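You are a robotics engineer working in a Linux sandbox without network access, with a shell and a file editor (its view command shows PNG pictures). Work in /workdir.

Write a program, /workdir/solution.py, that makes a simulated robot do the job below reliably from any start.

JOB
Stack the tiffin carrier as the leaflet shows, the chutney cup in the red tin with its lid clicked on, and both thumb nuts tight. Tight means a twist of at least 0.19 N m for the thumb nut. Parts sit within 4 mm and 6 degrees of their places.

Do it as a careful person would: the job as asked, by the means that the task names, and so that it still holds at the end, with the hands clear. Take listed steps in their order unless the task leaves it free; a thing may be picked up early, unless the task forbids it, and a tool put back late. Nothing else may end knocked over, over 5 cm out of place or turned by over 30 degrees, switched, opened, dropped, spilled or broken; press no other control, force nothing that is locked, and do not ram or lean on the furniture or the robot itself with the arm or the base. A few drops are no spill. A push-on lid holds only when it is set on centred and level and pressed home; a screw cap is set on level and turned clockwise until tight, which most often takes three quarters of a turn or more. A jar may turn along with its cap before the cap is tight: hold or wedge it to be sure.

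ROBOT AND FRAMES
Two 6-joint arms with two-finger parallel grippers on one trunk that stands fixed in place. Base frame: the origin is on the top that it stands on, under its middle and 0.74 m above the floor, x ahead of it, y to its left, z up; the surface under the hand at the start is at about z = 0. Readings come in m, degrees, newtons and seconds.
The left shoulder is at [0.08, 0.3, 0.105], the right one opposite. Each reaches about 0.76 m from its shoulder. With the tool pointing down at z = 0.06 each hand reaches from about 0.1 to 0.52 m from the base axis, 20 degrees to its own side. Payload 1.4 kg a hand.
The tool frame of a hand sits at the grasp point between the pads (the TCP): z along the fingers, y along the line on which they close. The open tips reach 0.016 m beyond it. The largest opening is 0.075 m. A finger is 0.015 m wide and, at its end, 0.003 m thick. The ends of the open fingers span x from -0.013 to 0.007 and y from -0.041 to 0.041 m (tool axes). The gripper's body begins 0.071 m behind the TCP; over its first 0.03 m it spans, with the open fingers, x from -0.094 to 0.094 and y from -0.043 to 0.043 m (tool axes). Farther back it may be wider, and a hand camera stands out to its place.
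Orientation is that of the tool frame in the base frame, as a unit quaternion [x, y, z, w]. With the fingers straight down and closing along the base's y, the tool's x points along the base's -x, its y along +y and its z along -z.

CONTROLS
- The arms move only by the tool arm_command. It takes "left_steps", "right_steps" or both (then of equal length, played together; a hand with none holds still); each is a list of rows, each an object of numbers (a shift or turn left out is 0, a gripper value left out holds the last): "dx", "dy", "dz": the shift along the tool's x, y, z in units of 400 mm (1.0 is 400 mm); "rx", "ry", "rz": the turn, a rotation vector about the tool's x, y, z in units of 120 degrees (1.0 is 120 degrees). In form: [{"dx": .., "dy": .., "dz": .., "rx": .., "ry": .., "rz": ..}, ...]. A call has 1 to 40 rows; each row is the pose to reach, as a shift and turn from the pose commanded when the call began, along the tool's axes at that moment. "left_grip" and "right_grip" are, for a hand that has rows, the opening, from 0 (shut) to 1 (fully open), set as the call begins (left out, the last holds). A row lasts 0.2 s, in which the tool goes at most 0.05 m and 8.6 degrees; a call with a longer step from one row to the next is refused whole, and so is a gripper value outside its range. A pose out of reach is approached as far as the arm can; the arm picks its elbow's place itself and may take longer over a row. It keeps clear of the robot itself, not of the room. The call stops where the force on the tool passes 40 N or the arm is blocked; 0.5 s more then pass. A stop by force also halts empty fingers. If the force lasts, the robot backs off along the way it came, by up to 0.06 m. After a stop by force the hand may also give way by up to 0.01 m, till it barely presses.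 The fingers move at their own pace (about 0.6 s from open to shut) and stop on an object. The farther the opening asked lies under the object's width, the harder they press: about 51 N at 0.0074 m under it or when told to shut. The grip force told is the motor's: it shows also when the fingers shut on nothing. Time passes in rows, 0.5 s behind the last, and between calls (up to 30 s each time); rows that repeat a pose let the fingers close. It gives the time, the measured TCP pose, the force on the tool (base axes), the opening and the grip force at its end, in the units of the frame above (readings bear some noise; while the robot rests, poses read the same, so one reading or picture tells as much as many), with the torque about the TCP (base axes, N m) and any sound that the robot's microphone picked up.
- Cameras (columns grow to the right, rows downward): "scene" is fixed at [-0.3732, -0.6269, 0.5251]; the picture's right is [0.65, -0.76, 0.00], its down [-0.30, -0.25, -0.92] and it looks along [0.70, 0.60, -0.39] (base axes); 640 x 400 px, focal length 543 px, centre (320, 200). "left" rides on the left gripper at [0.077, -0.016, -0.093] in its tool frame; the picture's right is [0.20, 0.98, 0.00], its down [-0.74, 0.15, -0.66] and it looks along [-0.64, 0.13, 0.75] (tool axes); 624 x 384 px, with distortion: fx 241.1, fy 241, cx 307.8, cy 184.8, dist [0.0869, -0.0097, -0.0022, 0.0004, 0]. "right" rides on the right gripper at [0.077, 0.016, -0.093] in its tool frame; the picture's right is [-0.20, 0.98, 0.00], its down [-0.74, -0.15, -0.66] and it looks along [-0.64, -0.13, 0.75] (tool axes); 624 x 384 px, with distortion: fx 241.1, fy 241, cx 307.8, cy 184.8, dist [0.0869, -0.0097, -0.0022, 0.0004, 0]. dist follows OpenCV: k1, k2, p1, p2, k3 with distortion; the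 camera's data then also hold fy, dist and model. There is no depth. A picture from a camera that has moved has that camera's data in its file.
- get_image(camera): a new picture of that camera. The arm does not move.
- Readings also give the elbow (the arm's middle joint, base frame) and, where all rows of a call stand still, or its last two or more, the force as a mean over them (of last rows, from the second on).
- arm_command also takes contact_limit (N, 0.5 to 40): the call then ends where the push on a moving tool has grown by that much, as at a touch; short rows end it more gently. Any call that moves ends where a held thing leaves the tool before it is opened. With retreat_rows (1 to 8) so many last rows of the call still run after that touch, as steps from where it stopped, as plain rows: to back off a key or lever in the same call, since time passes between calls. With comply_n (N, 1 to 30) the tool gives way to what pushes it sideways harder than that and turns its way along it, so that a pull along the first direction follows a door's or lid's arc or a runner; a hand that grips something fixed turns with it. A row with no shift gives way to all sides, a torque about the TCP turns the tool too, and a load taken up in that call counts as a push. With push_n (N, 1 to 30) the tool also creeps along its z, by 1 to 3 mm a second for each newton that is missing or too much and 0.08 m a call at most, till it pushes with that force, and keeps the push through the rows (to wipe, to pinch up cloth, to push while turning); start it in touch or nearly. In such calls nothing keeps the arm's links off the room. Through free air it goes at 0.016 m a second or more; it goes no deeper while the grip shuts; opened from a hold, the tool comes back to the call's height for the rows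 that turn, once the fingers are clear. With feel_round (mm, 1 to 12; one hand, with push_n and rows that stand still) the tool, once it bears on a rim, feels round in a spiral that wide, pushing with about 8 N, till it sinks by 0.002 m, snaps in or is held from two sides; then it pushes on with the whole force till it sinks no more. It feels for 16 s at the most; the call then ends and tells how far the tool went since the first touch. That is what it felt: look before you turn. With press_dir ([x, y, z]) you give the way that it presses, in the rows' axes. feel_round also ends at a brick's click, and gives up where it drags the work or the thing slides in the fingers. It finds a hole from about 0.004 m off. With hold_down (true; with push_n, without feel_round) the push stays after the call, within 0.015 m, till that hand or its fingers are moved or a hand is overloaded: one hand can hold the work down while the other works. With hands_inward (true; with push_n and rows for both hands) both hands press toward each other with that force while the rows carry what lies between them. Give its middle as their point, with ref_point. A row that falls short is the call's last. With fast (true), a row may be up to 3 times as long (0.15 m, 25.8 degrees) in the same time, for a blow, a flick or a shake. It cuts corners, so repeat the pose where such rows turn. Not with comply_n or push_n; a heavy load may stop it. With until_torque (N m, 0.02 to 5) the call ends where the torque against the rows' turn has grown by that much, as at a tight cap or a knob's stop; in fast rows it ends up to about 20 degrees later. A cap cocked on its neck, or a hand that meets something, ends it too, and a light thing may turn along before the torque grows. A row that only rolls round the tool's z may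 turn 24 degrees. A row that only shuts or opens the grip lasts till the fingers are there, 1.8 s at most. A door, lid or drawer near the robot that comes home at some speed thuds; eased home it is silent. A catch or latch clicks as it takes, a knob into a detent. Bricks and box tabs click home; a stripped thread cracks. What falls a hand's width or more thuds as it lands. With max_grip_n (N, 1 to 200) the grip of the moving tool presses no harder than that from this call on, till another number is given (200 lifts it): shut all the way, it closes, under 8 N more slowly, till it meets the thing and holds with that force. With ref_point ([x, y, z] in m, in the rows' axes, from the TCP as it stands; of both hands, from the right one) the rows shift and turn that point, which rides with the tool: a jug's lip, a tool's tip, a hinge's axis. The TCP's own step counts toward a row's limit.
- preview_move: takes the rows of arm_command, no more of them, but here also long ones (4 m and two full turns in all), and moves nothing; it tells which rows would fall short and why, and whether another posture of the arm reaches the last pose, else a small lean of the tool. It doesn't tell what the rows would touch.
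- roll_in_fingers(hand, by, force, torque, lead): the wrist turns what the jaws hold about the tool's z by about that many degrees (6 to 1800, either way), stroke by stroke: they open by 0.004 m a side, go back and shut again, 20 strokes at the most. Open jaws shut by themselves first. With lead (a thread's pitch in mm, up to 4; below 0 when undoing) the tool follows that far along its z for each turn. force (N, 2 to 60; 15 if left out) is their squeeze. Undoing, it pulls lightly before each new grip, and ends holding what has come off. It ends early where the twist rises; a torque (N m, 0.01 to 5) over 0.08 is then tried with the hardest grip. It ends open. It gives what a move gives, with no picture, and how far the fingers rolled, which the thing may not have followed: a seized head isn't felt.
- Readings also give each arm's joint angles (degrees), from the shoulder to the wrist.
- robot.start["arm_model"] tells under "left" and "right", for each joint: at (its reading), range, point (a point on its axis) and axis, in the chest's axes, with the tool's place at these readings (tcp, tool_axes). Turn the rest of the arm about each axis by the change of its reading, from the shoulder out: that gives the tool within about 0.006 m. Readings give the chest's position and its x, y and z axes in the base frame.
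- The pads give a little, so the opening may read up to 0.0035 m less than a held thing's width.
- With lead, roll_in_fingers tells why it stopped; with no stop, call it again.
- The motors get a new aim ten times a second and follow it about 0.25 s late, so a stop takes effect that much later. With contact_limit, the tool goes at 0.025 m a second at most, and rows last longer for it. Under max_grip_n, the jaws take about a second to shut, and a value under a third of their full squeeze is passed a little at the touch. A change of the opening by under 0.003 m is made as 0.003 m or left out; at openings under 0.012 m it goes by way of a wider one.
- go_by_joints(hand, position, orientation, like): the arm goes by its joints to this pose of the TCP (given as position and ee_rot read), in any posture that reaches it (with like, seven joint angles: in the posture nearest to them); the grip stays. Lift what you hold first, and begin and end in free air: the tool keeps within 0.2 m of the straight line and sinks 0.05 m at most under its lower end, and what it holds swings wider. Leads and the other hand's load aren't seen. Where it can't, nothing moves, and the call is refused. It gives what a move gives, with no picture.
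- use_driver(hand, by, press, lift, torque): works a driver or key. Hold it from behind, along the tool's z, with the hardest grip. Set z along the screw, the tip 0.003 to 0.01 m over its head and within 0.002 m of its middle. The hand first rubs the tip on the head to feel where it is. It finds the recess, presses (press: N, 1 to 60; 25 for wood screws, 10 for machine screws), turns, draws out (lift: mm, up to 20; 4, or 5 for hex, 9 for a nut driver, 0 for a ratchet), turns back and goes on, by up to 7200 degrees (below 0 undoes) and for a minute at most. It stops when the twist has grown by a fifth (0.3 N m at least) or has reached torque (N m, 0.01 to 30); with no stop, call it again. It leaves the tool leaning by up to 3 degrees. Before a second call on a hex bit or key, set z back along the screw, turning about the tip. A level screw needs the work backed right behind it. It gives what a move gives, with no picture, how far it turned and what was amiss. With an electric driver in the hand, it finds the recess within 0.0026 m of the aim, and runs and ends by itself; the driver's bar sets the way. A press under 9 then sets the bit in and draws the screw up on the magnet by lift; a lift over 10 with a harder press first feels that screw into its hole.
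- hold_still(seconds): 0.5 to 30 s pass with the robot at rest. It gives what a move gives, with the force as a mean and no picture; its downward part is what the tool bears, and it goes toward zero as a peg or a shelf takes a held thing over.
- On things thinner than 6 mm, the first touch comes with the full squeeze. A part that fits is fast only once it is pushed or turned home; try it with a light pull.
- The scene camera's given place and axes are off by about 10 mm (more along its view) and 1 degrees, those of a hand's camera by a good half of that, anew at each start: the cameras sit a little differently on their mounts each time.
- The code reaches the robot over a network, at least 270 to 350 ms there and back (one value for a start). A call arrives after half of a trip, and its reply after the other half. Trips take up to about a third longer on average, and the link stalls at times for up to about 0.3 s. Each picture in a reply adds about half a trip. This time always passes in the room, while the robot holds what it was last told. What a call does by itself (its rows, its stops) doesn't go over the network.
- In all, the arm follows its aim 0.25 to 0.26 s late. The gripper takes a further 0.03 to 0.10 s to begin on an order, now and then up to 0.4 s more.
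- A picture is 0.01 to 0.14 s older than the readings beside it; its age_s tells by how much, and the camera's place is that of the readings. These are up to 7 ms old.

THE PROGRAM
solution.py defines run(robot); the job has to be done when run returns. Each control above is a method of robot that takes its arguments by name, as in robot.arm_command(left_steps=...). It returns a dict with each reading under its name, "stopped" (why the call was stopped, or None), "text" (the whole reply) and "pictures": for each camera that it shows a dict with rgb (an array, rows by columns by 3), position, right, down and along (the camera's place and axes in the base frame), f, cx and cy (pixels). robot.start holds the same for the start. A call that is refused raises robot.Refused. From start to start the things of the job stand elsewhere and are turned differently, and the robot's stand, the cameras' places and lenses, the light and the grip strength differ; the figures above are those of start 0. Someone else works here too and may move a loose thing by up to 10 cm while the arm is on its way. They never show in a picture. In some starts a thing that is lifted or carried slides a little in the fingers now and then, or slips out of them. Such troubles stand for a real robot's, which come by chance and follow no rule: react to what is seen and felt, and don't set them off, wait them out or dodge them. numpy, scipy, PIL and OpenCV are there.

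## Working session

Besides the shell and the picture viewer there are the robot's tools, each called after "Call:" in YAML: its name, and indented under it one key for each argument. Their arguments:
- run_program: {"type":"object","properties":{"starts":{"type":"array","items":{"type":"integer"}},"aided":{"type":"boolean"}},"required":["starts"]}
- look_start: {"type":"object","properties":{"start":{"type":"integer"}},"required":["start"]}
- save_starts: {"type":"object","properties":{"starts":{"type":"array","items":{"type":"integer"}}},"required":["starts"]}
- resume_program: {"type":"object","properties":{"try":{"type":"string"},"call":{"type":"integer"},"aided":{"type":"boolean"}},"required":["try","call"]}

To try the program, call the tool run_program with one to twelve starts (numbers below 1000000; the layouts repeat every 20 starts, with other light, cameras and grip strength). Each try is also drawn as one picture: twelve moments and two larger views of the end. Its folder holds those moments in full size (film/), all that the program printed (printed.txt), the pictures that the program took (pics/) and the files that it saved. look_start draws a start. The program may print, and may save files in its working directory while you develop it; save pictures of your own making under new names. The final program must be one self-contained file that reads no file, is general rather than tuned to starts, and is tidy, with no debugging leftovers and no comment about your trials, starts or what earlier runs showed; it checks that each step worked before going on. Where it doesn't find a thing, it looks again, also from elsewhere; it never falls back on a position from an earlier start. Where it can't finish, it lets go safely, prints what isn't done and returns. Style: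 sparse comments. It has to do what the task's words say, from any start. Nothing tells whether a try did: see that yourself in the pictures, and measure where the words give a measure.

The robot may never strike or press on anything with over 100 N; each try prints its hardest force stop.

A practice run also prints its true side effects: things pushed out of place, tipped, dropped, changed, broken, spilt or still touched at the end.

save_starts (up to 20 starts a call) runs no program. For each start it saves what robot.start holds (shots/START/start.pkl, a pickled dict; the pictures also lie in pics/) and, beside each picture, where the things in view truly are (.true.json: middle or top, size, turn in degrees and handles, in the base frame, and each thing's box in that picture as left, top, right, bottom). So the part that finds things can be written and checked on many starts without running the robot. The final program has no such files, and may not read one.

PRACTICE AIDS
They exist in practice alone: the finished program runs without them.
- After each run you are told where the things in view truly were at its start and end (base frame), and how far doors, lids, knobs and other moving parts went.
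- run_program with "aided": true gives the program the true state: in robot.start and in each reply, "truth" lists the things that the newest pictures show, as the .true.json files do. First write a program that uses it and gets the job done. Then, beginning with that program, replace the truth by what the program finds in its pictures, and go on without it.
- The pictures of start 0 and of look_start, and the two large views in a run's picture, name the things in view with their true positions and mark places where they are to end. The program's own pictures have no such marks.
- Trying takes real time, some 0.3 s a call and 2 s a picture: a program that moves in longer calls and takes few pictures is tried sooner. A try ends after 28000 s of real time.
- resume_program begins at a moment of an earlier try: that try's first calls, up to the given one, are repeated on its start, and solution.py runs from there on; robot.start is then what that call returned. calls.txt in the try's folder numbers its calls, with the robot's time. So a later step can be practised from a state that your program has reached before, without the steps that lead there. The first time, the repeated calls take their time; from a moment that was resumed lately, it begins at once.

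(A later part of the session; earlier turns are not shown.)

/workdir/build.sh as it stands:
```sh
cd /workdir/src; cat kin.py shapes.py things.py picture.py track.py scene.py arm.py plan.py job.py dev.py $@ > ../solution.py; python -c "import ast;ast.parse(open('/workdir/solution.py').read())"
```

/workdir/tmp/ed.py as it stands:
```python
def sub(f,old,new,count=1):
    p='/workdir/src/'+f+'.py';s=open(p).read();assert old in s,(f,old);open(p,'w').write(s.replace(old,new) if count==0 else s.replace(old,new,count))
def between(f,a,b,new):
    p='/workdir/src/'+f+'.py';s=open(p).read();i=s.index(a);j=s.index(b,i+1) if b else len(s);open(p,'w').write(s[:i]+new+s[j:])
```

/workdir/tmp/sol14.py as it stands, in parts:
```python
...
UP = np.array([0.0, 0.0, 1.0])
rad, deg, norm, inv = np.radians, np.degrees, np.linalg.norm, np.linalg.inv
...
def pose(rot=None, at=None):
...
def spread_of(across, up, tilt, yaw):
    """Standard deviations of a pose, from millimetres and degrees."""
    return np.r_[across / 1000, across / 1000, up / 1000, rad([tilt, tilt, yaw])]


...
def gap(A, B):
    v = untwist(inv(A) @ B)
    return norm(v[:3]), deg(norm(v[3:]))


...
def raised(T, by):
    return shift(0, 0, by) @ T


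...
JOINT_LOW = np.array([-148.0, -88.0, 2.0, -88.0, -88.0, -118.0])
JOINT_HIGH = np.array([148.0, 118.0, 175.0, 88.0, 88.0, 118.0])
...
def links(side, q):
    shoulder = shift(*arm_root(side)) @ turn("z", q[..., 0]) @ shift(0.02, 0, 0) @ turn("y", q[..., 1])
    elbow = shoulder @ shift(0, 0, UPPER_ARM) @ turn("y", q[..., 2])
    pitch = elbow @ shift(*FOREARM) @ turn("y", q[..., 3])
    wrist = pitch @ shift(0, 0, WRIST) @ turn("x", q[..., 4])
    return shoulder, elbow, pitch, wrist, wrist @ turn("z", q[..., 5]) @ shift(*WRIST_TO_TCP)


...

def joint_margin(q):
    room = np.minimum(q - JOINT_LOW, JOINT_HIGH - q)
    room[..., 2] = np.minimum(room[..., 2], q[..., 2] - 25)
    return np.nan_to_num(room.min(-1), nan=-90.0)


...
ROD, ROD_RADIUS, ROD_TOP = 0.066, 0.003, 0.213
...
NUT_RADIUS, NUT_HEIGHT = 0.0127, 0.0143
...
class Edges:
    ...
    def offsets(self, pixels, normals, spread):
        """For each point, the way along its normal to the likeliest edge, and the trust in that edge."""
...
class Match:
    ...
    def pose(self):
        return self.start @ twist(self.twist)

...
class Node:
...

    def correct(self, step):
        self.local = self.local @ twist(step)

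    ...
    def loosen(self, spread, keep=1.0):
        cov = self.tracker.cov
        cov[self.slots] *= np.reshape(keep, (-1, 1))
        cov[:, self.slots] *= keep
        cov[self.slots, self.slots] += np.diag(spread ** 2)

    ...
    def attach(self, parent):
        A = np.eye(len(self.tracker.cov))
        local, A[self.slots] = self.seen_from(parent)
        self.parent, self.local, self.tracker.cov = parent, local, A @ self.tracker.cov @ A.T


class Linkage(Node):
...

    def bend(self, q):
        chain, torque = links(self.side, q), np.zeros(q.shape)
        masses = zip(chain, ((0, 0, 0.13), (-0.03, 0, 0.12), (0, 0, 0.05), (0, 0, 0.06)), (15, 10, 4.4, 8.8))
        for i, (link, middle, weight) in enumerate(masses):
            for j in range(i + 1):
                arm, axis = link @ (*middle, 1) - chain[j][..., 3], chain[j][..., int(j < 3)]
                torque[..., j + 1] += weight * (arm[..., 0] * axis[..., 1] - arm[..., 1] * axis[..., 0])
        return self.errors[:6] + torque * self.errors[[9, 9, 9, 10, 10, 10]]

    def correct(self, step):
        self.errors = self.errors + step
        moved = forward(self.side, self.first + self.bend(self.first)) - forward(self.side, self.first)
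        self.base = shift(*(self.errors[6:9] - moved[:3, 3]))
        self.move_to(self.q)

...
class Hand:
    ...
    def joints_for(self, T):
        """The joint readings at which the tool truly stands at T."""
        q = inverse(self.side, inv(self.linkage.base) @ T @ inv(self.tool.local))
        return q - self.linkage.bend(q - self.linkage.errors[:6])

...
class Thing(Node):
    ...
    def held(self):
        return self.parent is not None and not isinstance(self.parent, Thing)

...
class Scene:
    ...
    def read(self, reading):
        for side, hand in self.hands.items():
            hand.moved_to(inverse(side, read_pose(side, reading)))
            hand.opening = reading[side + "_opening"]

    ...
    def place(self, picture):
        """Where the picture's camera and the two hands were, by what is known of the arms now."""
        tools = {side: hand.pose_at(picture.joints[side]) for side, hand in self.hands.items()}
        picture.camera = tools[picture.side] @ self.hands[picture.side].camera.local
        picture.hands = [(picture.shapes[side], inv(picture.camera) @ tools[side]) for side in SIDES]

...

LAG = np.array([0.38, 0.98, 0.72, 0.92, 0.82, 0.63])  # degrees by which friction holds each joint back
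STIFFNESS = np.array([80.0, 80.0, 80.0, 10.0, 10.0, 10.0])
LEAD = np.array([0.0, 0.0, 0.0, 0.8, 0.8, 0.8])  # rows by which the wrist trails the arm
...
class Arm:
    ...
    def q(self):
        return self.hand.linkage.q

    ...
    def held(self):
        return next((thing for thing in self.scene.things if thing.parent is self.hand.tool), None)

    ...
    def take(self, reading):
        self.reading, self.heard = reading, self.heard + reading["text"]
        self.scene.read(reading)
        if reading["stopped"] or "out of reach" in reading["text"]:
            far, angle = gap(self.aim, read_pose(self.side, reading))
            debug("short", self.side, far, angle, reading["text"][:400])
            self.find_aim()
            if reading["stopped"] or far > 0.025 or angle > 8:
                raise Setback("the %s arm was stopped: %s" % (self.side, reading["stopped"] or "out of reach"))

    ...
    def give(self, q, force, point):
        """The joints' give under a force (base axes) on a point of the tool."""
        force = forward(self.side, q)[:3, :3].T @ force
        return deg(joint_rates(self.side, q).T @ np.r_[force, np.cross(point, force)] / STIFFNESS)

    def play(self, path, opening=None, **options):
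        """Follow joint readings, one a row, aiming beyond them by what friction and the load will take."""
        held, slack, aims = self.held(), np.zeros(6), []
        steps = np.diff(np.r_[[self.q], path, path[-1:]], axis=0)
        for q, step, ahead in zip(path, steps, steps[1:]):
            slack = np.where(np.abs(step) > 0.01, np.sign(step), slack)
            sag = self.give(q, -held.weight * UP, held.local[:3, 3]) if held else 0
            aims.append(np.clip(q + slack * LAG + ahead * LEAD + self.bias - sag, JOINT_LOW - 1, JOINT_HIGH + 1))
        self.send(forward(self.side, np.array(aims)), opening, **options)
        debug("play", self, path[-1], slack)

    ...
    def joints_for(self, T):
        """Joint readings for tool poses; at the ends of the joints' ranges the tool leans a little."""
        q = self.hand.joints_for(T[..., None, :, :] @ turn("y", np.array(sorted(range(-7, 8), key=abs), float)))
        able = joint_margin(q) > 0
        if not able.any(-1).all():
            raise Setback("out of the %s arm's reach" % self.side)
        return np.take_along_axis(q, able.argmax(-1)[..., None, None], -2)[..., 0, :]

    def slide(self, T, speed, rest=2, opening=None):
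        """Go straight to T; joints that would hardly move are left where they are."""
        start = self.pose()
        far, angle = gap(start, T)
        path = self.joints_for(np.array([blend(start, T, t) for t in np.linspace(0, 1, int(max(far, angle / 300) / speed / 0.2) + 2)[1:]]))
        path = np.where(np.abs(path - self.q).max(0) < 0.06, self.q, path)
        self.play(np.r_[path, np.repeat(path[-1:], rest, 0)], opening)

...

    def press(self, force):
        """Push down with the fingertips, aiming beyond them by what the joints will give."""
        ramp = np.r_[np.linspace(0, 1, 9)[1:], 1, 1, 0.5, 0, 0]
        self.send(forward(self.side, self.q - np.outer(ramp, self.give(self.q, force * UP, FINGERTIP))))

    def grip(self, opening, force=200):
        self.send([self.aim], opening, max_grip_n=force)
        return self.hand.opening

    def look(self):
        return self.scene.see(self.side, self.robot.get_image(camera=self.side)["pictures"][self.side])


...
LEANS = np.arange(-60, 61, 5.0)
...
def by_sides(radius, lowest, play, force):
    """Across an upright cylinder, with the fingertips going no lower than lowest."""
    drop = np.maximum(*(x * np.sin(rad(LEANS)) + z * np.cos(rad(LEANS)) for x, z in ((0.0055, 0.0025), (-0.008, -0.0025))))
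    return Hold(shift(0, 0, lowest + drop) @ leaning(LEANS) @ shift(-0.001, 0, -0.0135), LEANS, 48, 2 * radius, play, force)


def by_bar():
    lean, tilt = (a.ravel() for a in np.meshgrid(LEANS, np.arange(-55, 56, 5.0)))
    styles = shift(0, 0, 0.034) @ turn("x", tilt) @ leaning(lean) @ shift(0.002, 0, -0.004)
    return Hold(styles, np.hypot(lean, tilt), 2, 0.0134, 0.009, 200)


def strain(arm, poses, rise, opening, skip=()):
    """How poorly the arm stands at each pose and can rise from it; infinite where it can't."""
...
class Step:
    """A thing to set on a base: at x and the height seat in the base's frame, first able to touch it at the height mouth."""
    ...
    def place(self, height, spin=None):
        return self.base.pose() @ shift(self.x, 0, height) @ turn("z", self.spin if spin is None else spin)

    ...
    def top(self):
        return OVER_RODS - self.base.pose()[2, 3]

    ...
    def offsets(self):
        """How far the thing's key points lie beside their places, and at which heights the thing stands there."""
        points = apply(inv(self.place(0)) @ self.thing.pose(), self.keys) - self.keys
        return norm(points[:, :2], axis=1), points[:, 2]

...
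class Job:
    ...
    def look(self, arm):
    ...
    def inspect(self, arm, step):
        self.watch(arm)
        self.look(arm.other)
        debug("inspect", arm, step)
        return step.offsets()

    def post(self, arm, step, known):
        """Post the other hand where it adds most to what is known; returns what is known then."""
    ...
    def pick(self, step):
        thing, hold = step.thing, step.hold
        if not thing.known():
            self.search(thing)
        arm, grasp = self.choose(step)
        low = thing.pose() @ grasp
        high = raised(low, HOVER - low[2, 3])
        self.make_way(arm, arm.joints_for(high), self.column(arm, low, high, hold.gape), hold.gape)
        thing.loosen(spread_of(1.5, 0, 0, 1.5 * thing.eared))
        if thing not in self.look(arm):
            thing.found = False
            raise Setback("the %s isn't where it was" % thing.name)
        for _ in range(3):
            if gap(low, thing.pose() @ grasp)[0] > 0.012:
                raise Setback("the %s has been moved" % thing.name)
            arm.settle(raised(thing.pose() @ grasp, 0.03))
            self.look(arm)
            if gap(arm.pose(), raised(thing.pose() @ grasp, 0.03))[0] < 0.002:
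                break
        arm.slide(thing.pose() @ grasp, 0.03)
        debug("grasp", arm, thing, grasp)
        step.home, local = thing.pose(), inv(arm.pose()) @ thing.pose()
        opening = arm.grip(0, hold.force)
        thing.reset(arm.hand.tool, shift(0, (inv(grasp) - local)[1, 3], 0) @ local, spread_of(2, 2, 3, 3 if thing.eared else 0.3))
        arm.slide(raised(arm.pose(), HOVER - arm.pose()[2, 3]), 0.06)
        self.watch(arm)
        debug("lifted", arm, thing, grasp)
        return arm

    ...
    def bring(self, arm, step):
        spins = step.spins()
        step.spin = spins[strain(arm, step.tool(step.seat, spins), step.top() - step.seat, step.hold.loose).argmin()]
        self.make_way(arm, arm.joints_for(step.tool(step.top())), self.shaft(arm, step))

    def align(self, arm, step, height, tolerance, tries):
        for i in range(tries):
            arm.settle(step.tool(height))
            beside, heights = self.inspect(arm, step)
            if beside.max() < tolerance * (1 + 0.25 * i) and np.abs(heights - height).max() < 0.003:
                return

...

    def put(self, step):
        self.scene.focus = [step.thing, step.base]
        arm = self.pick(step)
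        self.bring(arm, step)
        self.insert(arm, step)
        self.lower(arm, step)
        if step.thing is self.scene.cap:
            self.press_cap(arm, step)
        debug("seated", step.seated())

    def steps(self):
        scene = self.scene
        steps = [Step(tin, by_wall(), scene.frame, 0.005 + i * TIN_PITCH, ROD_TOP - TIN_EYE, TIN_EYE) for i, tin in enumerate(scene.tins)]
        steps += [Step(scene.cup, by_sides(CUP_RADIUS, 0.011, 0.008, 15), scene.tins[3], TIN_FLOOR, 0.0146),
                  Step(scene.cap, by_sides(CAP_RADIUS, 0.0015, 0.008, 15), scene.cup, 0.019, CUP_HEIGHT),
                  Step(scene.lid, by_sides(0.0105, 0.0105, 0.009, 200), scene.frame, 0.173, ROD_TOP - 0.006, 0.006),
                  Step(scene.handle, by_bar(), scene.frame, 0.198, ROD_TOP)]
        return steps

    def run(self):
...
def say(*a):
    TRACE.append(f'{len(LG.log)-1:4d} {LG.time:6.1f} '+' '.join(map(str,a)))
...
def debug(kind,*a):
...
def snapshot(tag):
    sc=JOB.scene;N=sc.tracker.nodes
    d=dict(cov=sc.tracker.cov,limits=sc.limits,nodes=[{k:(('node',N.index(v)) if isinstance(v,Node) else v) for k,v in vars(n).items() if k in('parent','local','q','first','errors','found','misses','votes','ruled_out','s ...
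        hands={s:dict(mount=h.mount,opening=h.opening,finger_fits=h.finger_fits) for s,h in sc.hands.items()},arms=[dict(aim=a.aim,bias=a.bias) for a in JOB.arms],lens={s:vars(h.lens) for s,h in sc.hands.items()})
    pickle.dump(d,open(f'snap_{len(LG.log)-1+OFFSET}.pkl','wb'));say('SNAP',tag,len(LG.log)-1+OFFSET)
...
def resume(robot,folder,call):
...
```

```bash
cd /workdir; cat > tmp/e1.py <<'EOF'
exec(open('tmp/ed.py').read())
between('track','    def bend(self, q):','    def correct(self, step):\n        self.errors','''    def bend(self, q):
        return self.errors[:6] + burden(self.side, q) * self.errors[[9, 9, 9, 10, 10, 10]]

''')
sub('kin','def joint_margin(q):','''def burden(side, q):
    """The torque of the arm's own weight on each joint."""
    chain, torque = links(side, q), np.zeros(q.shape)
    masses = zip(chain, ((0, 0, 0.13), (-0.03, 0, 0.12), (0, 0, 0.05), (0, 0, 0.06)), (15, 10, 4.4, 8.8))
    for i, (link, middle, weight) in enumerate(masses):
        for j in range(i + 1):
            arm, axis = link @ (*middle, 1) - chain[j][..., 3], chain[j][..., int(j < 3)]
            torque[..., j + 1] += weight * (arm[..., 0] * axis[..., 1] - arm[..., 1] * axis[..., 0])
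    return torque


def joint_margin(q):''')
sub('arm','''LAG = np.array([0.38, 0.98, 0.72, 0.92, 0.82, 0.63])  # degrees by which friction holds each joint back
''','''LAG = np.array([0.35, 0.35, 0.33, 0.6, 0.58, 0.63])  # degrees by which friction holds each joint back
LAG_BY_LOAD, SAG_BY_LOAD = np.array([[0, 0.125, 0.1, 0.45, 1.0, 0], [0, 0.025, 0, 0.15, 0.5, 0]])
''')
sub('arm','''        for q, step, ahead in zip(path, steps, steps[1:]):''','''        for q, load, step, ahead in zip(path, burden(self.side, path), steps, steps[1:]):''')
sub('arm','''            sag = self.give(q, -held.weight * UP, held.local[:3, 3]) if held else 0
            aims.append(np.clip(q + slack * LAG + ahead * LEAD + self.bias - sag, JOINT_LOW - 1, JOINT_HIGH + 1))
''','''            sag = SAG_BY_LOAD * load + (self.give(q, -held.weight * UP, held.local[:3, 3]) if held else 0)
            lag = slack * (LAG + LAG_BY_LOAD * np.abs(load)) + ahead * LEAD
            aims.append(np.clip(q + lag + self.bias - sag, JOINT_LOW - 1, JOINT_HIGH + 1))
''')
sub('arm','''    def press(self, force):''','''    def nudge(self, T, tolerance):
        """Take up what is left of the way to T."""
        for _ in range(2):
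            if gap(self.pose(), T)[0] > tolerance:
                goal = self.joints_for(T)
                self.play(np.array([np.where(np.abs(goal - self.q) < 0.08, self.q, goal)] * 3))
                self.bias += np.clip(0.7 * (goal - self.q), -0.3, 0.3)

    def press(self, force):''')
sub('job','''        arm.slide(thing.pose() @ grasp, 0.03)
''','''        arm.slide(thing.pose() @ grasp, 0.03)
        arm.nudge(thing.pose() @ grasp, 0.0018)
''')
sub('arm','self.heard + reading["text"]','self.heard + reading.get("heard", "")')
sub('job','''                  Step(scene.handle, by_bar(), scene.frame, 0.198, ROD_TOP)]
''','''                  Step(scene.handle, by_bar(), scene.frame, 0.198, ROD_TOP)]
        steps += [Step(nut, by_sides(NUT_RADIUS, 0.002, 0.008, 15), scene.frame, 0.2025, ROD_TOP, x=x) for nut, x in zip(scene.nuts, (-ROD, ROD))]
''')
sub('job','''    def put(self, step):''','''    def sweep(self, arm, step, styles):
        """The widest clockwise turn of the hand about a nut: the best of the styles, and its spins."""
        spins = -np.arange(0, 720, 5.0)
        poses = step.place(step.seat, spins[:72, None]) @ styles
        able = np.tile(strain(arm, poses, step.mouth - step.seat, step.hold.loose, [step.thing]) < 3, (2, 1))
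        runs = np.zeros(able.shape, int)
        for i in range(1, len(spins)):
            runs[i] = (runs[i - 1] + 1) * able[i]
        end, best = np.unravel_index((np.minimum(runs, 25) - np.abs(deg(styles[:, 0, 2])) / 8).argmax(), runs.shape)
        return styles[best], spins[end - runs[end, best] + 1:end + 1]

    def put(self, step):''')
EOF
python tmp/e1.py; cat > src/x4.py <<'EOF'

def main(robot):
    job=resume(robot,FOLDER,CALL);sc=job.scene;S=job.steps();step=S[8];nut=step.thing;sc.focus=[nut,sc.frame]
    for a in job.arms:a.bias*=0
    step.hold.awkward=np.abs(LEANS-35)*4
    arm=job.pick(step)
    style,spins=job.sweep(arm,step,inv(nut.local)[None]);say('note sweep',spins[0],spins[-1])
    step.spins=lambda:spins[1:2]
    job.bring(arm,step)
    poised=step.mouth+.005;known=job.post(arm,step,None)
    job.align(arm,step,step.top(),.003,3);job.align(arm,step,poised,.0015,2)
    known=job.post(arm,step,known);job.inspect(arm,step);job.align(arm,step,poised,.0005,5)
    for d in(.002,.006):
        arm.slide(raised(arm.pose(),step.mouth-d-step.offsets()[1].mean()),.008);nut.loosen(spread_of(.5,1,1,0));job.inspect(arm,step)
    snapshot('nut on')
    h=step.offsets()[1][0];local=nut.local
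    def path(h,sp):return arm.joints_for(step.place(h,sp)@inv(local))
    def wr():r=arm.reading;return np.array(r[arm.side+'_contact_force']),np.array2string(np.array(r[arm.side+'_torque']),precision=2),r[arm.side+'_opening'],r[arm.side+'_grip_force']
    sp=spins[1:]
    for i in range(STROKES):
        if i:arm.grip(0,15)
        p=path(h-.002*(i<3),sp);arm.play(np.r_[p,[p[-1]]*2]);say('note turned',i,*wr())
        arm.grip(.036)
        if i==0:nut.attach(sc.frame)
        nut.loosen(spread_of(.3,1,.3,0));sc.frame.loosen(spread_of(2,0,0,1.5))
        p=path(h,sp[::-1]);arm.play(np.r_[p,[p[-1]]*2]);job.look(arm)
        if i<4 or i%4==0:job.look(arm.other)
        debug('inspect',arm,step);h=step.offsets()[1][0]
        arm.nudge(step.place(h,sp[0])@inv(local),.001)
    snapshot('end')
FOLDER,CALL,STROKES='014_start5',424,30
EOF
cat tmp/o5 tmp/o7; ls runs/014_start5/snap*; ls tmp/rep5
```

```text
runs/014_start5/snap_120.pkl
runs/014_start5/snap_160.pkl
runs/014_start5/snap_218.pkl
runs/014_start5/snap_270.pkl
runs/014_start5/snap_33.pkl
runs/014_start5/snap_341.pkl
runs/014_start5/snap_375.pkl
runs/014_start5/snap_75.pkl
snap_120.pkl
snap_160.pkl
snap_33.pkl
snap_75.pkl
```

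```bash
cd /workdir; for i in $(seq 110); do grep -q done tmp/o5 && grep -q done tmp/o7 && break; sleep 5; done; cat tmp/o5 tmp/o7; python -c "
import pstats;pstats.Stats('tmp/rep5/prof').sort_stats('cumtime').print_stats(40)" | grep -E "sol:|total|seconds" | cut -c1-110 | head -30; sh build.sh x4.py
```

```text
done 424
done 433
         64132308 function calls (63760060 primitive calls) in 172.831 seconds
        1    0.000    0.000  172.841  172.841 sol:1658(run)
        1    0.000    0.000  172.723  172.723 sol:1682(main)
        1    0.000    0.000  172.676  172.676 sol:1596(run)
        9    0.000    0.000  139.722   15.525 sol:1577(put)
      218    0.004    0.000  129.621    0.595 sol:1363(look)
      218    0.004    0.000  124.068    0.569 sol:1216(look)
      218    0.041    0.000  121.088    0.555 sol:889(see)
     2448    0.113    0.000  115.550    0.047 sol:911(track)
     3283    0.233    0.000  114.226    0.035 sol:870(match)
     3290    0.045    0.000  113.755    0.035 sol:557(__init__)
       74    0.001    0.000   97.151    1.313 sol:1407(inspect)
        8    0.001    0.000   90.548   11.318 sol:1505(insert)
     1936    0.795    0.000   77.239    0.040 sol:599(search)
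    16524    0.893    0.000   61.980    0.004 sol:515(trace)
    22379    2.669    0.000   59.103    0.003 sol:504(visible)
    13140    0.087    0.000   57.242    0.004 sol:573(retrace)
       19    0.001    0.000   55.936    2.944 sol:1498(align)
       82    0.001    0.000   49.866    0.608 sol:1398(watch)
   186198   21.841    0.000   49.029    0.000 sol:224(hides)
        1    0.001    0.001   32.947   32.947 sol:1373(survey)
       59    0.011    0.000   31.970    0.542 sol:972(find)
     5925    2.820    0.000   28.918    0.005 sol:587(snap)
     1929    0.303    0.000   23.771    0.012 sol:624(refine)
        8    0.001    0.000   20.634    2.579 sol:1532(lower)
        9    0.001    0.000   17.211    1.912 sol:1462(pick)
    29625    2.853    0.000   16.550    0.001 sol:443(nearest)
     2548    0.031    0.000   13.420    0.005 sol:660(seen_from)
8945/5155    0.067    0.000   13.123    0.003 sol:653(jacobian)
     2759    0.090    0.000   12.274    0.004 sol:712(jacobian)
```

```bash
cd /workdir && ls && wc -l src/*.py && cat build.sh && cat src/x4.py && cat src/dev.py
```

```text
build.sh
pics
runs
shots
solution.py
src
start0
tmp
  231 src/arm.py
   77 src/dev.py
  315 src/job.py
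  173 src/kin.py
  250 src/picture.py
   88 src/plan.py
  243 src/scene.py
   92 src/shapes.py
  134 src/things.py
  109 src/track.py
   23 src/x1.py
   24 src/x2.py
   28 src/x3.py
   31 src/x4.py
   64 src/x_base.py
 1882 total
cd /workdir/src; cat kin.py shapes.py things.py picture.py track.py scene.py arm.py plan.py job.py dev.py $@ > ../solution.py; python -c "import ast;ast.parse(open('/workdir/solution.py').read())"

def main(robot):
    job=resume(robot,FOLDER,CALL);sc=job.scene;S=job.steps();step=S[8];nut=step.thing;sc.focus=[nut,sc.frame]
    for a in job.arms:a.bias*=0
    step.hold.awkward=np.abs(LEANS-35)*4
    arm=job.pick(step)
    style,spins=job.sweep(arm,step,inv(nut.local)[None]);say('note sweep',spins[0],spins[-1])
    step.spins=lambda:spins[1:2]
    job.bring(arm,step)
    poised=step.mouth+.005;known=job.post(arm,step,None)
    job.align(arm,step,step.top(),.003,3);job.align(arm,step,poised,.0015,2)
    known=job.post(arm,step,known);job.inspect(arm,step);job.align(arm,step,poised,.0005,5)
    for d in(.002,.006):
        arm.slide(raised(arm.pose(),step.mouth-d-step.offsets()[1].mean()),.008);nut.loosen(spread_of(.5,1,1,0));job.inspect(arm,step)
    snapshot('nut on')
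    h=step.offsets()[1][0];local=nut.local
    def path(h,sp):return arm.joints_for(step.place(h,sp)@inv(local))
    def wr():r=arm.reading;return np.array(r[arm.side+'_contact_force']),np.array2string(np.array(r[arm.side+'_torque']),precision=2),r[arm.side+'_opening'],r[arm.side+'_grip_force']
    sp=spins[1:]
    for i in range(STROKES):
        if i:arm.grip(0,15)
        p=path(h-.002*(i<3),sp);arm.play(np.r_[p,[p[-1]]*2]);say('note turned',i,*wr())
        arm.grip(.036)
        if i==0:nut.attach(sc.frame)
        nut.loosen(spread_of(.3,1,.3,0));sc.frame.loosen(spread_of(2,0,0,1.5))
        p=path(h,sp[::-1]);arm.play(np.r_[p,[p[-1]]*2]);job.look(arm)
        if i<4 or i%4==0:job.look(arm.other)
        debug('inspect',arm,step);h=step.offsets()[1][0]
        arm.nudge(step.place(h,sp[0])@inv(local),.001)
    snapshot('end')
FOLDER,CALL,STROKES='014_start5',424,30

import pickle, traceback, sys
np.set_printoptions(precision=1,suppress=True,linewidth=220)
class Logger:
    def __init__(s,robot):
        s._r=robot;s.start=robot.start;s.Refused=robot.Refused;s.log=[('start',{},robot.start,None)];s.note=None;s.truth=[];s.time=0
    def __getattr__(s,n):
        f=getattr(s._r,n)
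        def call(**k):
            r=f(**k)
            r2=dict(r);s.time=r.get('time_s',s.time)
            if r.get('truth'):s.truth=r['truth']
            for l in r['text'].split('\n'):
                if 'sound' in l or 'heard' in l or 'click' in l or 'thud' in l: say('TEXT',l)
            if r.get('pictures'):
                r2['pictures']={c:dict(p,rgb=cv2.imencode('.png',p['rgb'])[1]) for c,p in r['pictures'].items()}
            s.log.append((n,k,r2,s.note));s.note=None
            return r
        return call
    def save(s):
        pickle.dump(s.log,open('log.pkl','wb'));pickle.dump(DOTS,open('dots.pkl','wb'));pickle.dump(FITS,open('fits.pkl','wb'));open('trace.txt','w').write('\n'.join(TRACE))
TN={'tiffin frame':'frame','tiffin handle':'handle','chutney cup lid':'cup lid'}
TRACE=[];DOTS={};FITS=[]
def say(*a):
    TRACE.append(f'{len(LG.log)-1:4d} {LG.time:6.1f} '+' '.join(map(str,a)))
def tru(thing):
    c=[t for t in LG.truth if TN.get(t['name'],t['name'].replace('tiffin tin','tin'))==thing.name or(t['name']=='thumb nut' and 'nut' in thing.name)]
    if not c:return None
    t=min(c,key=lambda t:norm(thing.pose()[:2,3]-t['centre'][:2]))
    return [round(1000*x) for x in (*t['centre'][:2],*t['foot_top_z'])]+[round(t['yaw']),t['tilt']]
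def six(T):return untwist(T)*np.r_[[1000]*3,[57.3]*3]
def est(t):T=t.pose();return np.r_[T[:3,3]*1000,yaw_of(T),tilt_of(T)]
def debug(kind,*a):
    if kind in('track','fingers'):
        p,t,m=a[:3]
        if m.amount>8:
            DOTS.setdefault(len(LG.log)-1,[]).append((t.name if t else 'fingers',p.project(apply(m.pose(),m.points)).astype(np.float16),m.quality,m.amount,m.surprise))
            FITS.append(dict(call=len(LG.log)-1,side=p.side,name=t.name if t else 'fingers',start=m.start,cov=inv(m.prior),C=m.pose(),q=m.quality,n=m.amount,camera=getattr(p,'camera',None),openings={k:h.opening for k,h in JOB.scene.hands.items()},others=[(next((x.name for x in JOB.scene.things if x.shape is sh),None) or next(k for k in SIDES if p.shapes[k] is sh),D) for sh,D in m.others]))
            if m.quality<.45 or m.surprise>30:say('  miss',p.side,t.name if t else 'fingers',f'n={m.amount:.0f} q={m.quality:.2f} s={m.surprise:.0f}')
    elif kind=='find':pass
    elif kind=='step':snapshot(a[0].thing.name)
    elif kind=='play':
        arm,q,slack=a;e=arm.q-q;say('  play',arm.side[0],np.round(q),'err',np.array2string(e,precision=2),'s',slack.astype(int),'mm',(forward(arm.side,arm.q)-forward(arm.side,q))[:3,3]*1000,'bias',np.array2string(arm.bias,precision=2))
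    elif kind=='vantage':say('vantage',a[0].side,f'doubt {a[2]:.2f}',a[3].astype(int),a[4]*1000)
    elif kind in('grasp','gripped','lifted'):
        arm,t,g=a;say(kind,arm.side,t.name,'off',six(inv(g)@inv(t.pose())@arm.pose()),f'lean {180-tilt_of(g):.0f} open {arm.hand.opening*1000:.1f}',est(t),tru(t))
    elif kind=='inspect':
        arm,s=a;C,G=s.thing.seen_from(s.base);sd=np.sqrt(np.diag(G@s.thing.tracker.cov@G.T))*np.r_[[1000]*3,[57.3]*3]
        say('inspect',s.thing.name,'rel',six(inv(s.place(0))@s.thing.pose()),'sd',sd,'keys',np.ravel(s.offsets())*1000,'| est',est(s.thing),tru(s.thing),'| base',est(s.base),tru(s.base))
    else:say(kind,*a)
def run(robot):
    global LG
    LG=Logger(robot)
    try: main(LG)
    except Exception: traceback.print_exc(file=sys.stdout,limit=-4);say(traceback.format_exc())
    finally: LG.save()
def snapshot(tag):
    sc=JOB.scene;N=sc.tracker.nodes
    d=dict(cov=sc.tracker.cov,limits=sc.limits,nodes=[{k:(('node',N.index(v)) if isinstance(v,Node) else v) for k,v in vars(n).items() if k in('parent','local','q','first','errors','found','misses','votes','ruled_out','spin')} for n in N],
        hands={s:dict(mount=h.mount,opening=h.opening,finger_fits=h.finger_fits) for s,h in sc.hands.items()},arms=[dict(aim=a.aim,bias=a.bias) for a in JOB.arms],lens={s:vars(h.lens) for s,h in sc.hands.items()})
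    pickle.dump(d,open(f'snap_{len(LG.log)-1+OFFSET}.pkl','wb'));say('SNAP',tag,len(LG.log)-1+OFFSET)
OFFSET=0
def resume(robot,folder,call):
    global JOB,OFFSET
    OFFSET=call;d=pickle.load(open(f'/workdir/runs/{folder}/snap_{call}.pkl','rb'))
    first=folder
    st=pickle.load(open('/workdir/shots/%d/start.pkl'%(int(folder.split('start')[1])%20),'rb'));robot.start=st
    JOB=Job(robot);sc=JOB.scene;N=sc.tracker.nodes;sc.tracker.cov=d['cov'];sc.limits=d['limits']
    for n,v in zip(N,d['nodes']):
        for k,x in v.items():setattr(n,k,N[x[1]] if isinstance(x,tuple) and x and x[0]=='node' else x)
        if isinstance(n,Linkage):n.correct(0)
    for s,h in sc.hands.items():vars(h).update(d['hands'][s]);vars(h.lens).update(d['lens'][s])
    for a,v in zip(JOB.arms,d['arms']):vars(a).update(v)
    return JOB
def main(robot):
    global JOB
    JOB=Job(robot);JOB.run()
```

```bash
cd /workdir && cat src/job.py
```

```text
# ---------------------------------------------------------------- the job

# joint readings of the left arm that overlook its side of the table
OVERVIEWS = np.array([(0, -15, 85, 82, 0, 0), (-25, -15, 85, 82, 0, 0), (30, -20, 87, 82, 30, -100),
                      (0, -15, 85, 82, 35, -100), (-15, -10, 85, 82, -35, 100), (-42, -5, 85, 80, -35, 100)], float)
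OVER_RODS = ROD_TOP + 0.012


class Step:
    """A thing to set on a base: at x and the height seat in the base's frame, first able to touch it at the height mouth."""

    def __init__(self, thing, hold, base, seat, mouth, eye=0.0, x=0.0):
        self.thing, self.hold, self.base, self.seat, self.mouth, self.x = thing, hold, base, seat, mouth, x
        self.keys = np.array([(-ROD, 0, eye), (ROD, 0, eye)] if thing.eared else [(0, 0, eye)])
        self.spin, self.home = 0.0, None

    def place(self, height, spin=None):
        return self.base.pose() @ shift(self.x, 0, height) @ turn("z", self.spin if spin is None else spin)

    def tool(self, height, spin=None):
        return self.place(height, spin) @ inv(self.thing.local)

    def top(self):
        return OVER_RODS - self.base.pose()[2, 3]

    def spins(self):
        return np.arange(0, 360, 180 if self.thing.eared else 7.5)

    def marks(self):
        """Points of the poised thing, and of its base, that a camera should see."""
        if self.thing.eared:
            eye = self.keys[0, 2]
            return np.array([(s * x, 0, z) for s in (-1, 1) for x, z in ((ROD, eye - 0.02), (ROD + 0.014, eye + 0.003))])
        r = self.thing.radius + 0.002
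        return np.array([(r, 0, -0.005), (-r, 0, -0.005), (0, r, self.thing.height), (0, -r, self.thing.height)])

    def offsets(self):
        """How far the thing's key points lie beside their places, and at which heights the thing stands there."""
        points = apply(inv(self.place(0)) @ self.thing.pose(), self.keys) - self.keys
        return norm(points[:, :2], axis=1), points[:, 2]

    def seated(self):
        beside, heights = self.offsets()
        return (self.thing.known() and beside.max() < 0.004 and np.abs(heights - self.seat).max() < 0.0035
                and tilt_of(inv(self.place(0)) @ self.thing.pose()) < 5)


class Job:
    def __init__(self, robot):
        self.robot, self.scene = robot, Scene(robot.start)
        self.arms = left, right = [Arm(robot, self.scene, side) for side in SIDES]
        left.other, right.other = right, left

    # ---- looking

    def look(self, arm):
        scene, seen = self.scene, arm.look()
        for thing in scene.things:
            loose = thing.parent is None and not any(other.parent is thing for other in scene.things)
            if loose and (thing.misses or not thing.known() and thing in scene.focus) and scene.find(thing, scene.album[-1:], 0.7):
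                debug("refound", thing.name, est(thing), tru(thing))
                if scene.track(scene.album[-1], thing):
                    seen.append(thing)
        return seen

    def survey(self):
        scene = self.scene
        for arm in self.arms:
            arm.play(line(arm.q, np.array([0, -5, 95, 82, 0, 0]), 0.025))
        for i, view in enumerate(OVERVIEWS):
            for arm in self.arms:
                try:
                    arm.travel(view * MIRROR[arm.side], 0.0 if i == 1 else WIDEST)
                except Setback:
                    continue
                self.look(arm)
                for thing in scene.tins + [scene.lid, scene.frame]:
                    if not thing.known() and scene.find(thing, scene.album[-1:], 0.7):
                        scene.track(scene.album[-1], thing)
            if i == 4:
                self.arms[1].travel(self.arms[1].rest)
        for thing in scene.things:
            if not thing.known():
                scene.find(thing, scene.album)
        scene.review(scene.things, scene.album)
        scene.fence()

    def search(self, thing):
        raise Setback("the %s wasn't found" % thing.name)

    def watch(self, arm):
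        """Look how the thing lies in the hand."""
        thing = arm.held()
        thing.loosen(spread_of(0.2, 0.2, 0.2, 0.2 * thing.eared))
        if thing not in self.look(arm):
            thing.loosen(spread_of(5, 5, 7, 7 * thing.eared))
            if not self.scene.track(self.scene.album[-1], thing):
                debug("unseen", thing.name)

    def inspect(self, arm, step):
        self.watch(arm)
        self.look(arm.other)
        debug("inspect", arm, step)
        return step.offsets()

    def post(self, arm, step, known):
        """Post the other hand where it adds most to what is known; returns what is known then."""
        poised = step.place(step.mouth + 0.005)
        marks, blinds = apply(poised, step.marks()), [(step.thing.shape, poised)]
        blinds += [(tin.shape, tin.pose()) for tin in self.scene.tins[3:] if tin.parent is self.scene.frame]
        if known is None:
            known = 0.5 * sight(marks, *in_view(arm, step.tool(step.mouth + 0.005)[None], marks, blinds))
        blinds.append((hand_shape(arm.side, arm.hand.opening), step.tool(step.mouth + 0.005)))
        arm.other.travel(vantage(arm.other, marks, blinds, self.shaft(arm, step), known))
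        return 0.7 * known + sight(marks, *in_view(arm.other, arm.other.pose()[None], marks, blinds))

    # ---- taking

    def choose(self, step):
        """The arm and the hold that suit best both where the thing lies and where it goes."""
        thing, hold, options = step.thing, step.hold, []
        for arm in self.arms:
            take = strain(arm, thing.pose() @ hold.poses, 0.075, hold.gape, [thing]) + (hold.awkward / 50) ** 2
            take += ((-SIGN[arm.side] * thing.pose()[1, 3] - 0.03).clip(0) / 0.1) ** 2
            if thing.eared:
                take += 1 - in_view(arm, hold.poses.reshape(-1, 4, 4), step.marks(), [(thing.shape, np.eye(4))])[1].mean(1).reshape(take.shape)
            give = strain(arm, step.place(step.seat, 0) @ hold.poses, step.top() - step.seat, hold.loose, [thing])
            cost = take + np.min([np.roll(give, -round(spin * len(give) / 360), 0) for spin in step.spins()], 0)
            options.append((cost.min(), arm, hold.poses.reshape(-1, 4, 4)[cost.argmin()]))
        cost, arm, grasp = min(options, key=lambda option: option[0])
        debug("choose", thing.name, [round(o[0], 2) for o in options])
        if np.isinf(cost):
            raise Setback("no hand can take the %s to its place" % thing.name)
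        return arm, grasp

    def column(self, arm, low, high, opening):
        poses = raised(low, np.linspace(0, high[2, 3] - low[2, 3], 5))
        return arm.balls(arm.joints_for(poses), opening).reshape(-1, 4)

    def shaft(self, arm, step):
        return self.column(arm, step.tool(step.seat), step.tool(step.top()), step.hold.loose)

    def make_way(self, arm, goal, column, opening=None):
        """Travel to the top of a column, after the other arm has left it and the way there."""
        other = arm.other
        if apart(other.balls(other.q), column).min() > MARGIN + BERTH:
            try:
                arm.route(goal, max(arm.hand.opening, opening or 0))
                return arm.travel(goal, opening)
            except Setback as setback:
                debug("way", setback)
        other.travel(other.rest)
        arm.travel(goal, opening)

    def pick(self, step):
        thing, hold = step.thing, step.hold
        if not thing.known():
            self.search(thing)
        arm, grasp = self.choose(step)
        low = thing.pose() @ grasp
        high = raised(low, HOVER - low[2, 3])
        self.make_way(arm, arm.joints_for(high), self.column(arm, low, high, hold.gape), hold.gape)
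        thing.loosen(spread_of(1.5, 0, 0, 1.5 * thing.eared))
        if thing not in self.look(arm):
            thing.found = False
            raise Setback("the %s isn't where it was" % thing.name)
        for _ in range(3):
            if gap(low, thing.pose() @ grasp)[0] > 0.012:
                raise Setback("the %s has been moved" % thing.name)
            arm.settle(raised(thing.pose() @ grasp, 0.03))
            self.look(arm)
            if gap(arm.pose(), raised(thing.pose() @ grasp, 0.03))[0] < 0.002:
                break
        arm.slide(thing.pose() @ grasp, 0.03)
        arm.nudge(thing.pose() @ grasp, 0.0018)
        debug("grasp", arm, thing, grasp)
        step.home, local = thing.pose(), inv(arm.pose()) @ thing.pose()
        opening = arm.grip(0, hold.force)
        thing.reset(arm.hand.tool, shift(0, (inv(grasp) - local)[1, 3], 0) @ local, spread_of(2, 2, 3, 3 if thing.eared else 0.3))
        arm.slide(raised(arm.pose(), HOVER - arm.pose()[2, 3]), 0.06)
        self.watch(arm)
        debug("lifted", arm, thing, grasp)
        return arm

    # ---- placing

    def bring(self, arm, step):
        spins = step.spins()
        step.spin = spins[strain(arm, step.tool(step.seat, spins), step.top() - step.seat, step.hold.loose).argmin()]
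        self.make_way(arm, arm.joints_for(step.tool(step.top())), self.shaft(arm, step))

    def align(self, arm, step, height, tolerance, tries):
        for i in range(tries):
            arm.settle(step.tool(height))
            beside, heights = self.inspect(arm, step)
            if beside.max() < tolerance * (1 + 0.25 * i) and np.abs(heights - height).max() < 0.003:
                return

    def insert(self, arm, step):
        poised, frame = step.mouth + 0.005, self.scene.frame
        known = self.post(arm, step, None)
        if self.inspect(arm, step)[0].max() > 0.004:
            self.align(arm, step, step.top(), 0.003, 4)
        arm.slide(step.tool(poised + 0.007), 0.04, 0)
        self.align(arm, step, poised, 0.0015, 2)
        for _ in range(4):
            known = self.post(arm, step, known)
            if self.inspect(arm, step)[0].max() > 0.0006:
                self.align(arm, step, poised, 0.0006, 5)
            through = max(step.mouth - 0.006, step.seat + 0.002)
            for depth in (0.012, 0.022):
                arm.slide(raised(arm.pose(), max(step.mouth - depth, step.seat - depth / 4) - step.offsets()[1].mean()), 0.008)
                step.thing.loosen(spread_of(1, 1.5, 2, 1))
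                frame.loosen(spread_of(0.7, 0, 0, 0.5))
                height = self.inspect(arm, step)[1].max()
                if height < through:
                    return
                if height > step.mouth - 0.001:
                    break
            arm.slide(raised(arm.pose(), poised + 0.002 - step.offsets()[1].min()), 0.02, 0)
            step.thing.loosen(spread_of(1, 1.5, 2, 1))
            frame.loosen(spread_of(0.7, 0, 0, 0.5))
            self.align(arm, step, poised, 0.0015, 2)
        raise Setback("the %s doesn't go in" % step.thing.name)

    def lower(self, arm, step):
        thing, frame = step.thing, self.scene.frame
        if step.offsets()[1].mean() > step.seat + 0.016:
            arm.slide(step.tool(step.seat + 0.012), 0.04, 0)
        arm.slide(step.tool(step.seat - 0.003), 0.012)
        thing.loosen(spread_of(1.5, 1.5, 2, 1.5))
        frame.loosen(spread_of(2, 0, 0, 1.5))
        self.inspect(arm, step)
        arm.grip(step.hold.loose)
        thing.attach(step.base)
        thing.loosen(spread_of(1, 2, 2, 1))
        frame.loosen(spread_of(1, 0, 0, 1))
        arm.slide(raised(arm.pose(), step.top() - step.seat), 0.06)
        self.look(arm)
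        self.look(arm.other)
        debug("inspect", arm, step)

    def press_cap(self, arm, step):
        cap = self.scene.cap
        heading = deg(np.arctan2(*(cap.pose()[:3, 3] - arm_root(arm.side))[1::-1]))
        styles = turn("z", heading) @ leaning(np.arange(10, 46, 5.0)) @ shift(*-FINGERTIP)

        def touching():
            return shift(*apply(cap.pose(), (0, 0, CAP_HEIGHT))) @ styles

        best = (strain(arm, touching(), 0.05, 0.0, [cap]) + np.arange(len(styles)) * 0.2).argmin()
        low, high = touching()[best], raised(touching()[best], 0.05)
        self.make_way(arm, arm.joints_for(high), self.column(arm, low, high, 0.0), 0.0)
        for force in (15, 25, 36):
            for _ in range(2):
                arm.settle(raised(touching()[best], 0.008))
                self.look(arm)
            arm.slide(raised(touching()[best], -0.001), 0.01)
            arm.heard = ""
            arm.press(force)
            debug("pressed", force, arm.heard)
            cap.loosen(spread_of(1, 3, 2, 0))
            arm.slide(raised(arm.pose(), 0.012), 0.03)
            self.look(arm)
            self.look(arm.other)
            debug("inspect", arm, step)
            if "click" in arm.heard:
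                break
        arm.slide(raised(arm.pose(), 0.045), 0.06)

    def sweep(self, arm, step, styles):
        """The widest clockwise turn of the hand about a nut: the best of the styles, and its spins."""
        spins = -np.arange(0, 720, 5.0)
        poses = step.place(step.seat, spins[:72, None]) @ styles
        able = np.tile(strain(arm, poses, step.mouth - step.seat, step.hold.loose, [step.thing]) < 3, (2, 1))
        runs = np.zeros(able.shape, int)
        for i in range(1, len(spins)):
            runs[i] = (runs[i - 1] + 1) * able[i]
        end, best = np.unravel_index((np.minimum(runs, 25) - np.abs(deg(styles[:, 0, 2])) / 8).argmax(), runs.shape)
        return styles[best], spins[end - runs[end, best] + 1:end + 1]

    def put(self, step):
        self.scene.focus = [step.thing, step.base]
        arm = self.pick(step)
        self.bring(arm, step)
        self.insert(arm, step)
        self.lower(arm, step)
        if step.thing is self.scene.cap:
            self.press_cap(arm, step)
        debug("seated", step.seated())

    def steps(self):
        scene = self.scene
        steps = [Step(tin, by_wall(), scene.frame, 0.005 + i * TIN_PITCH, ROD_TOP - TIN_EYE, TIN_EYE) for i, tin in enumerate(scene.tins)]
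        steps += [Step(scene.cup, by_sides(CUP_RADIUS, 0.011, 0.008, 15), scene.tins[3], TIN_FLOOR, 0.0146),
                  Step(scene.cap, by_sides(CAP_RADIUS, 0.0015, 0.008, 15), scene.cup, 0.019, CUP_HEIGHT),
                  Step(scene.lid, by_sides(0.0105, 0.0105, 0.009, 200), scene.frame, 0.173, ROD_TOP - 0.006, 0.006),
                  Step(scene.handle, by_bar(), scene.frame, 0.198, ROD_TOP)]
        steps += [Step(nut, by_sides(NUT_RADIUS, 0.002, 0.008, 15), scene.frame, 0.2025, ROD_TOP, x=x) for nut, x in zip(scene.nuts, (-ROD, ROD))]
        return steps

    def run(self):
        self.survey()
        for step in self.steps():
            debug("step", step)
            for _ in range(3):
                try:
                    self.put(step)
                    break
                except Setback as setback:
                    debug("setback", setback)
                    if step.thing.parent is not None:
                        raise
```

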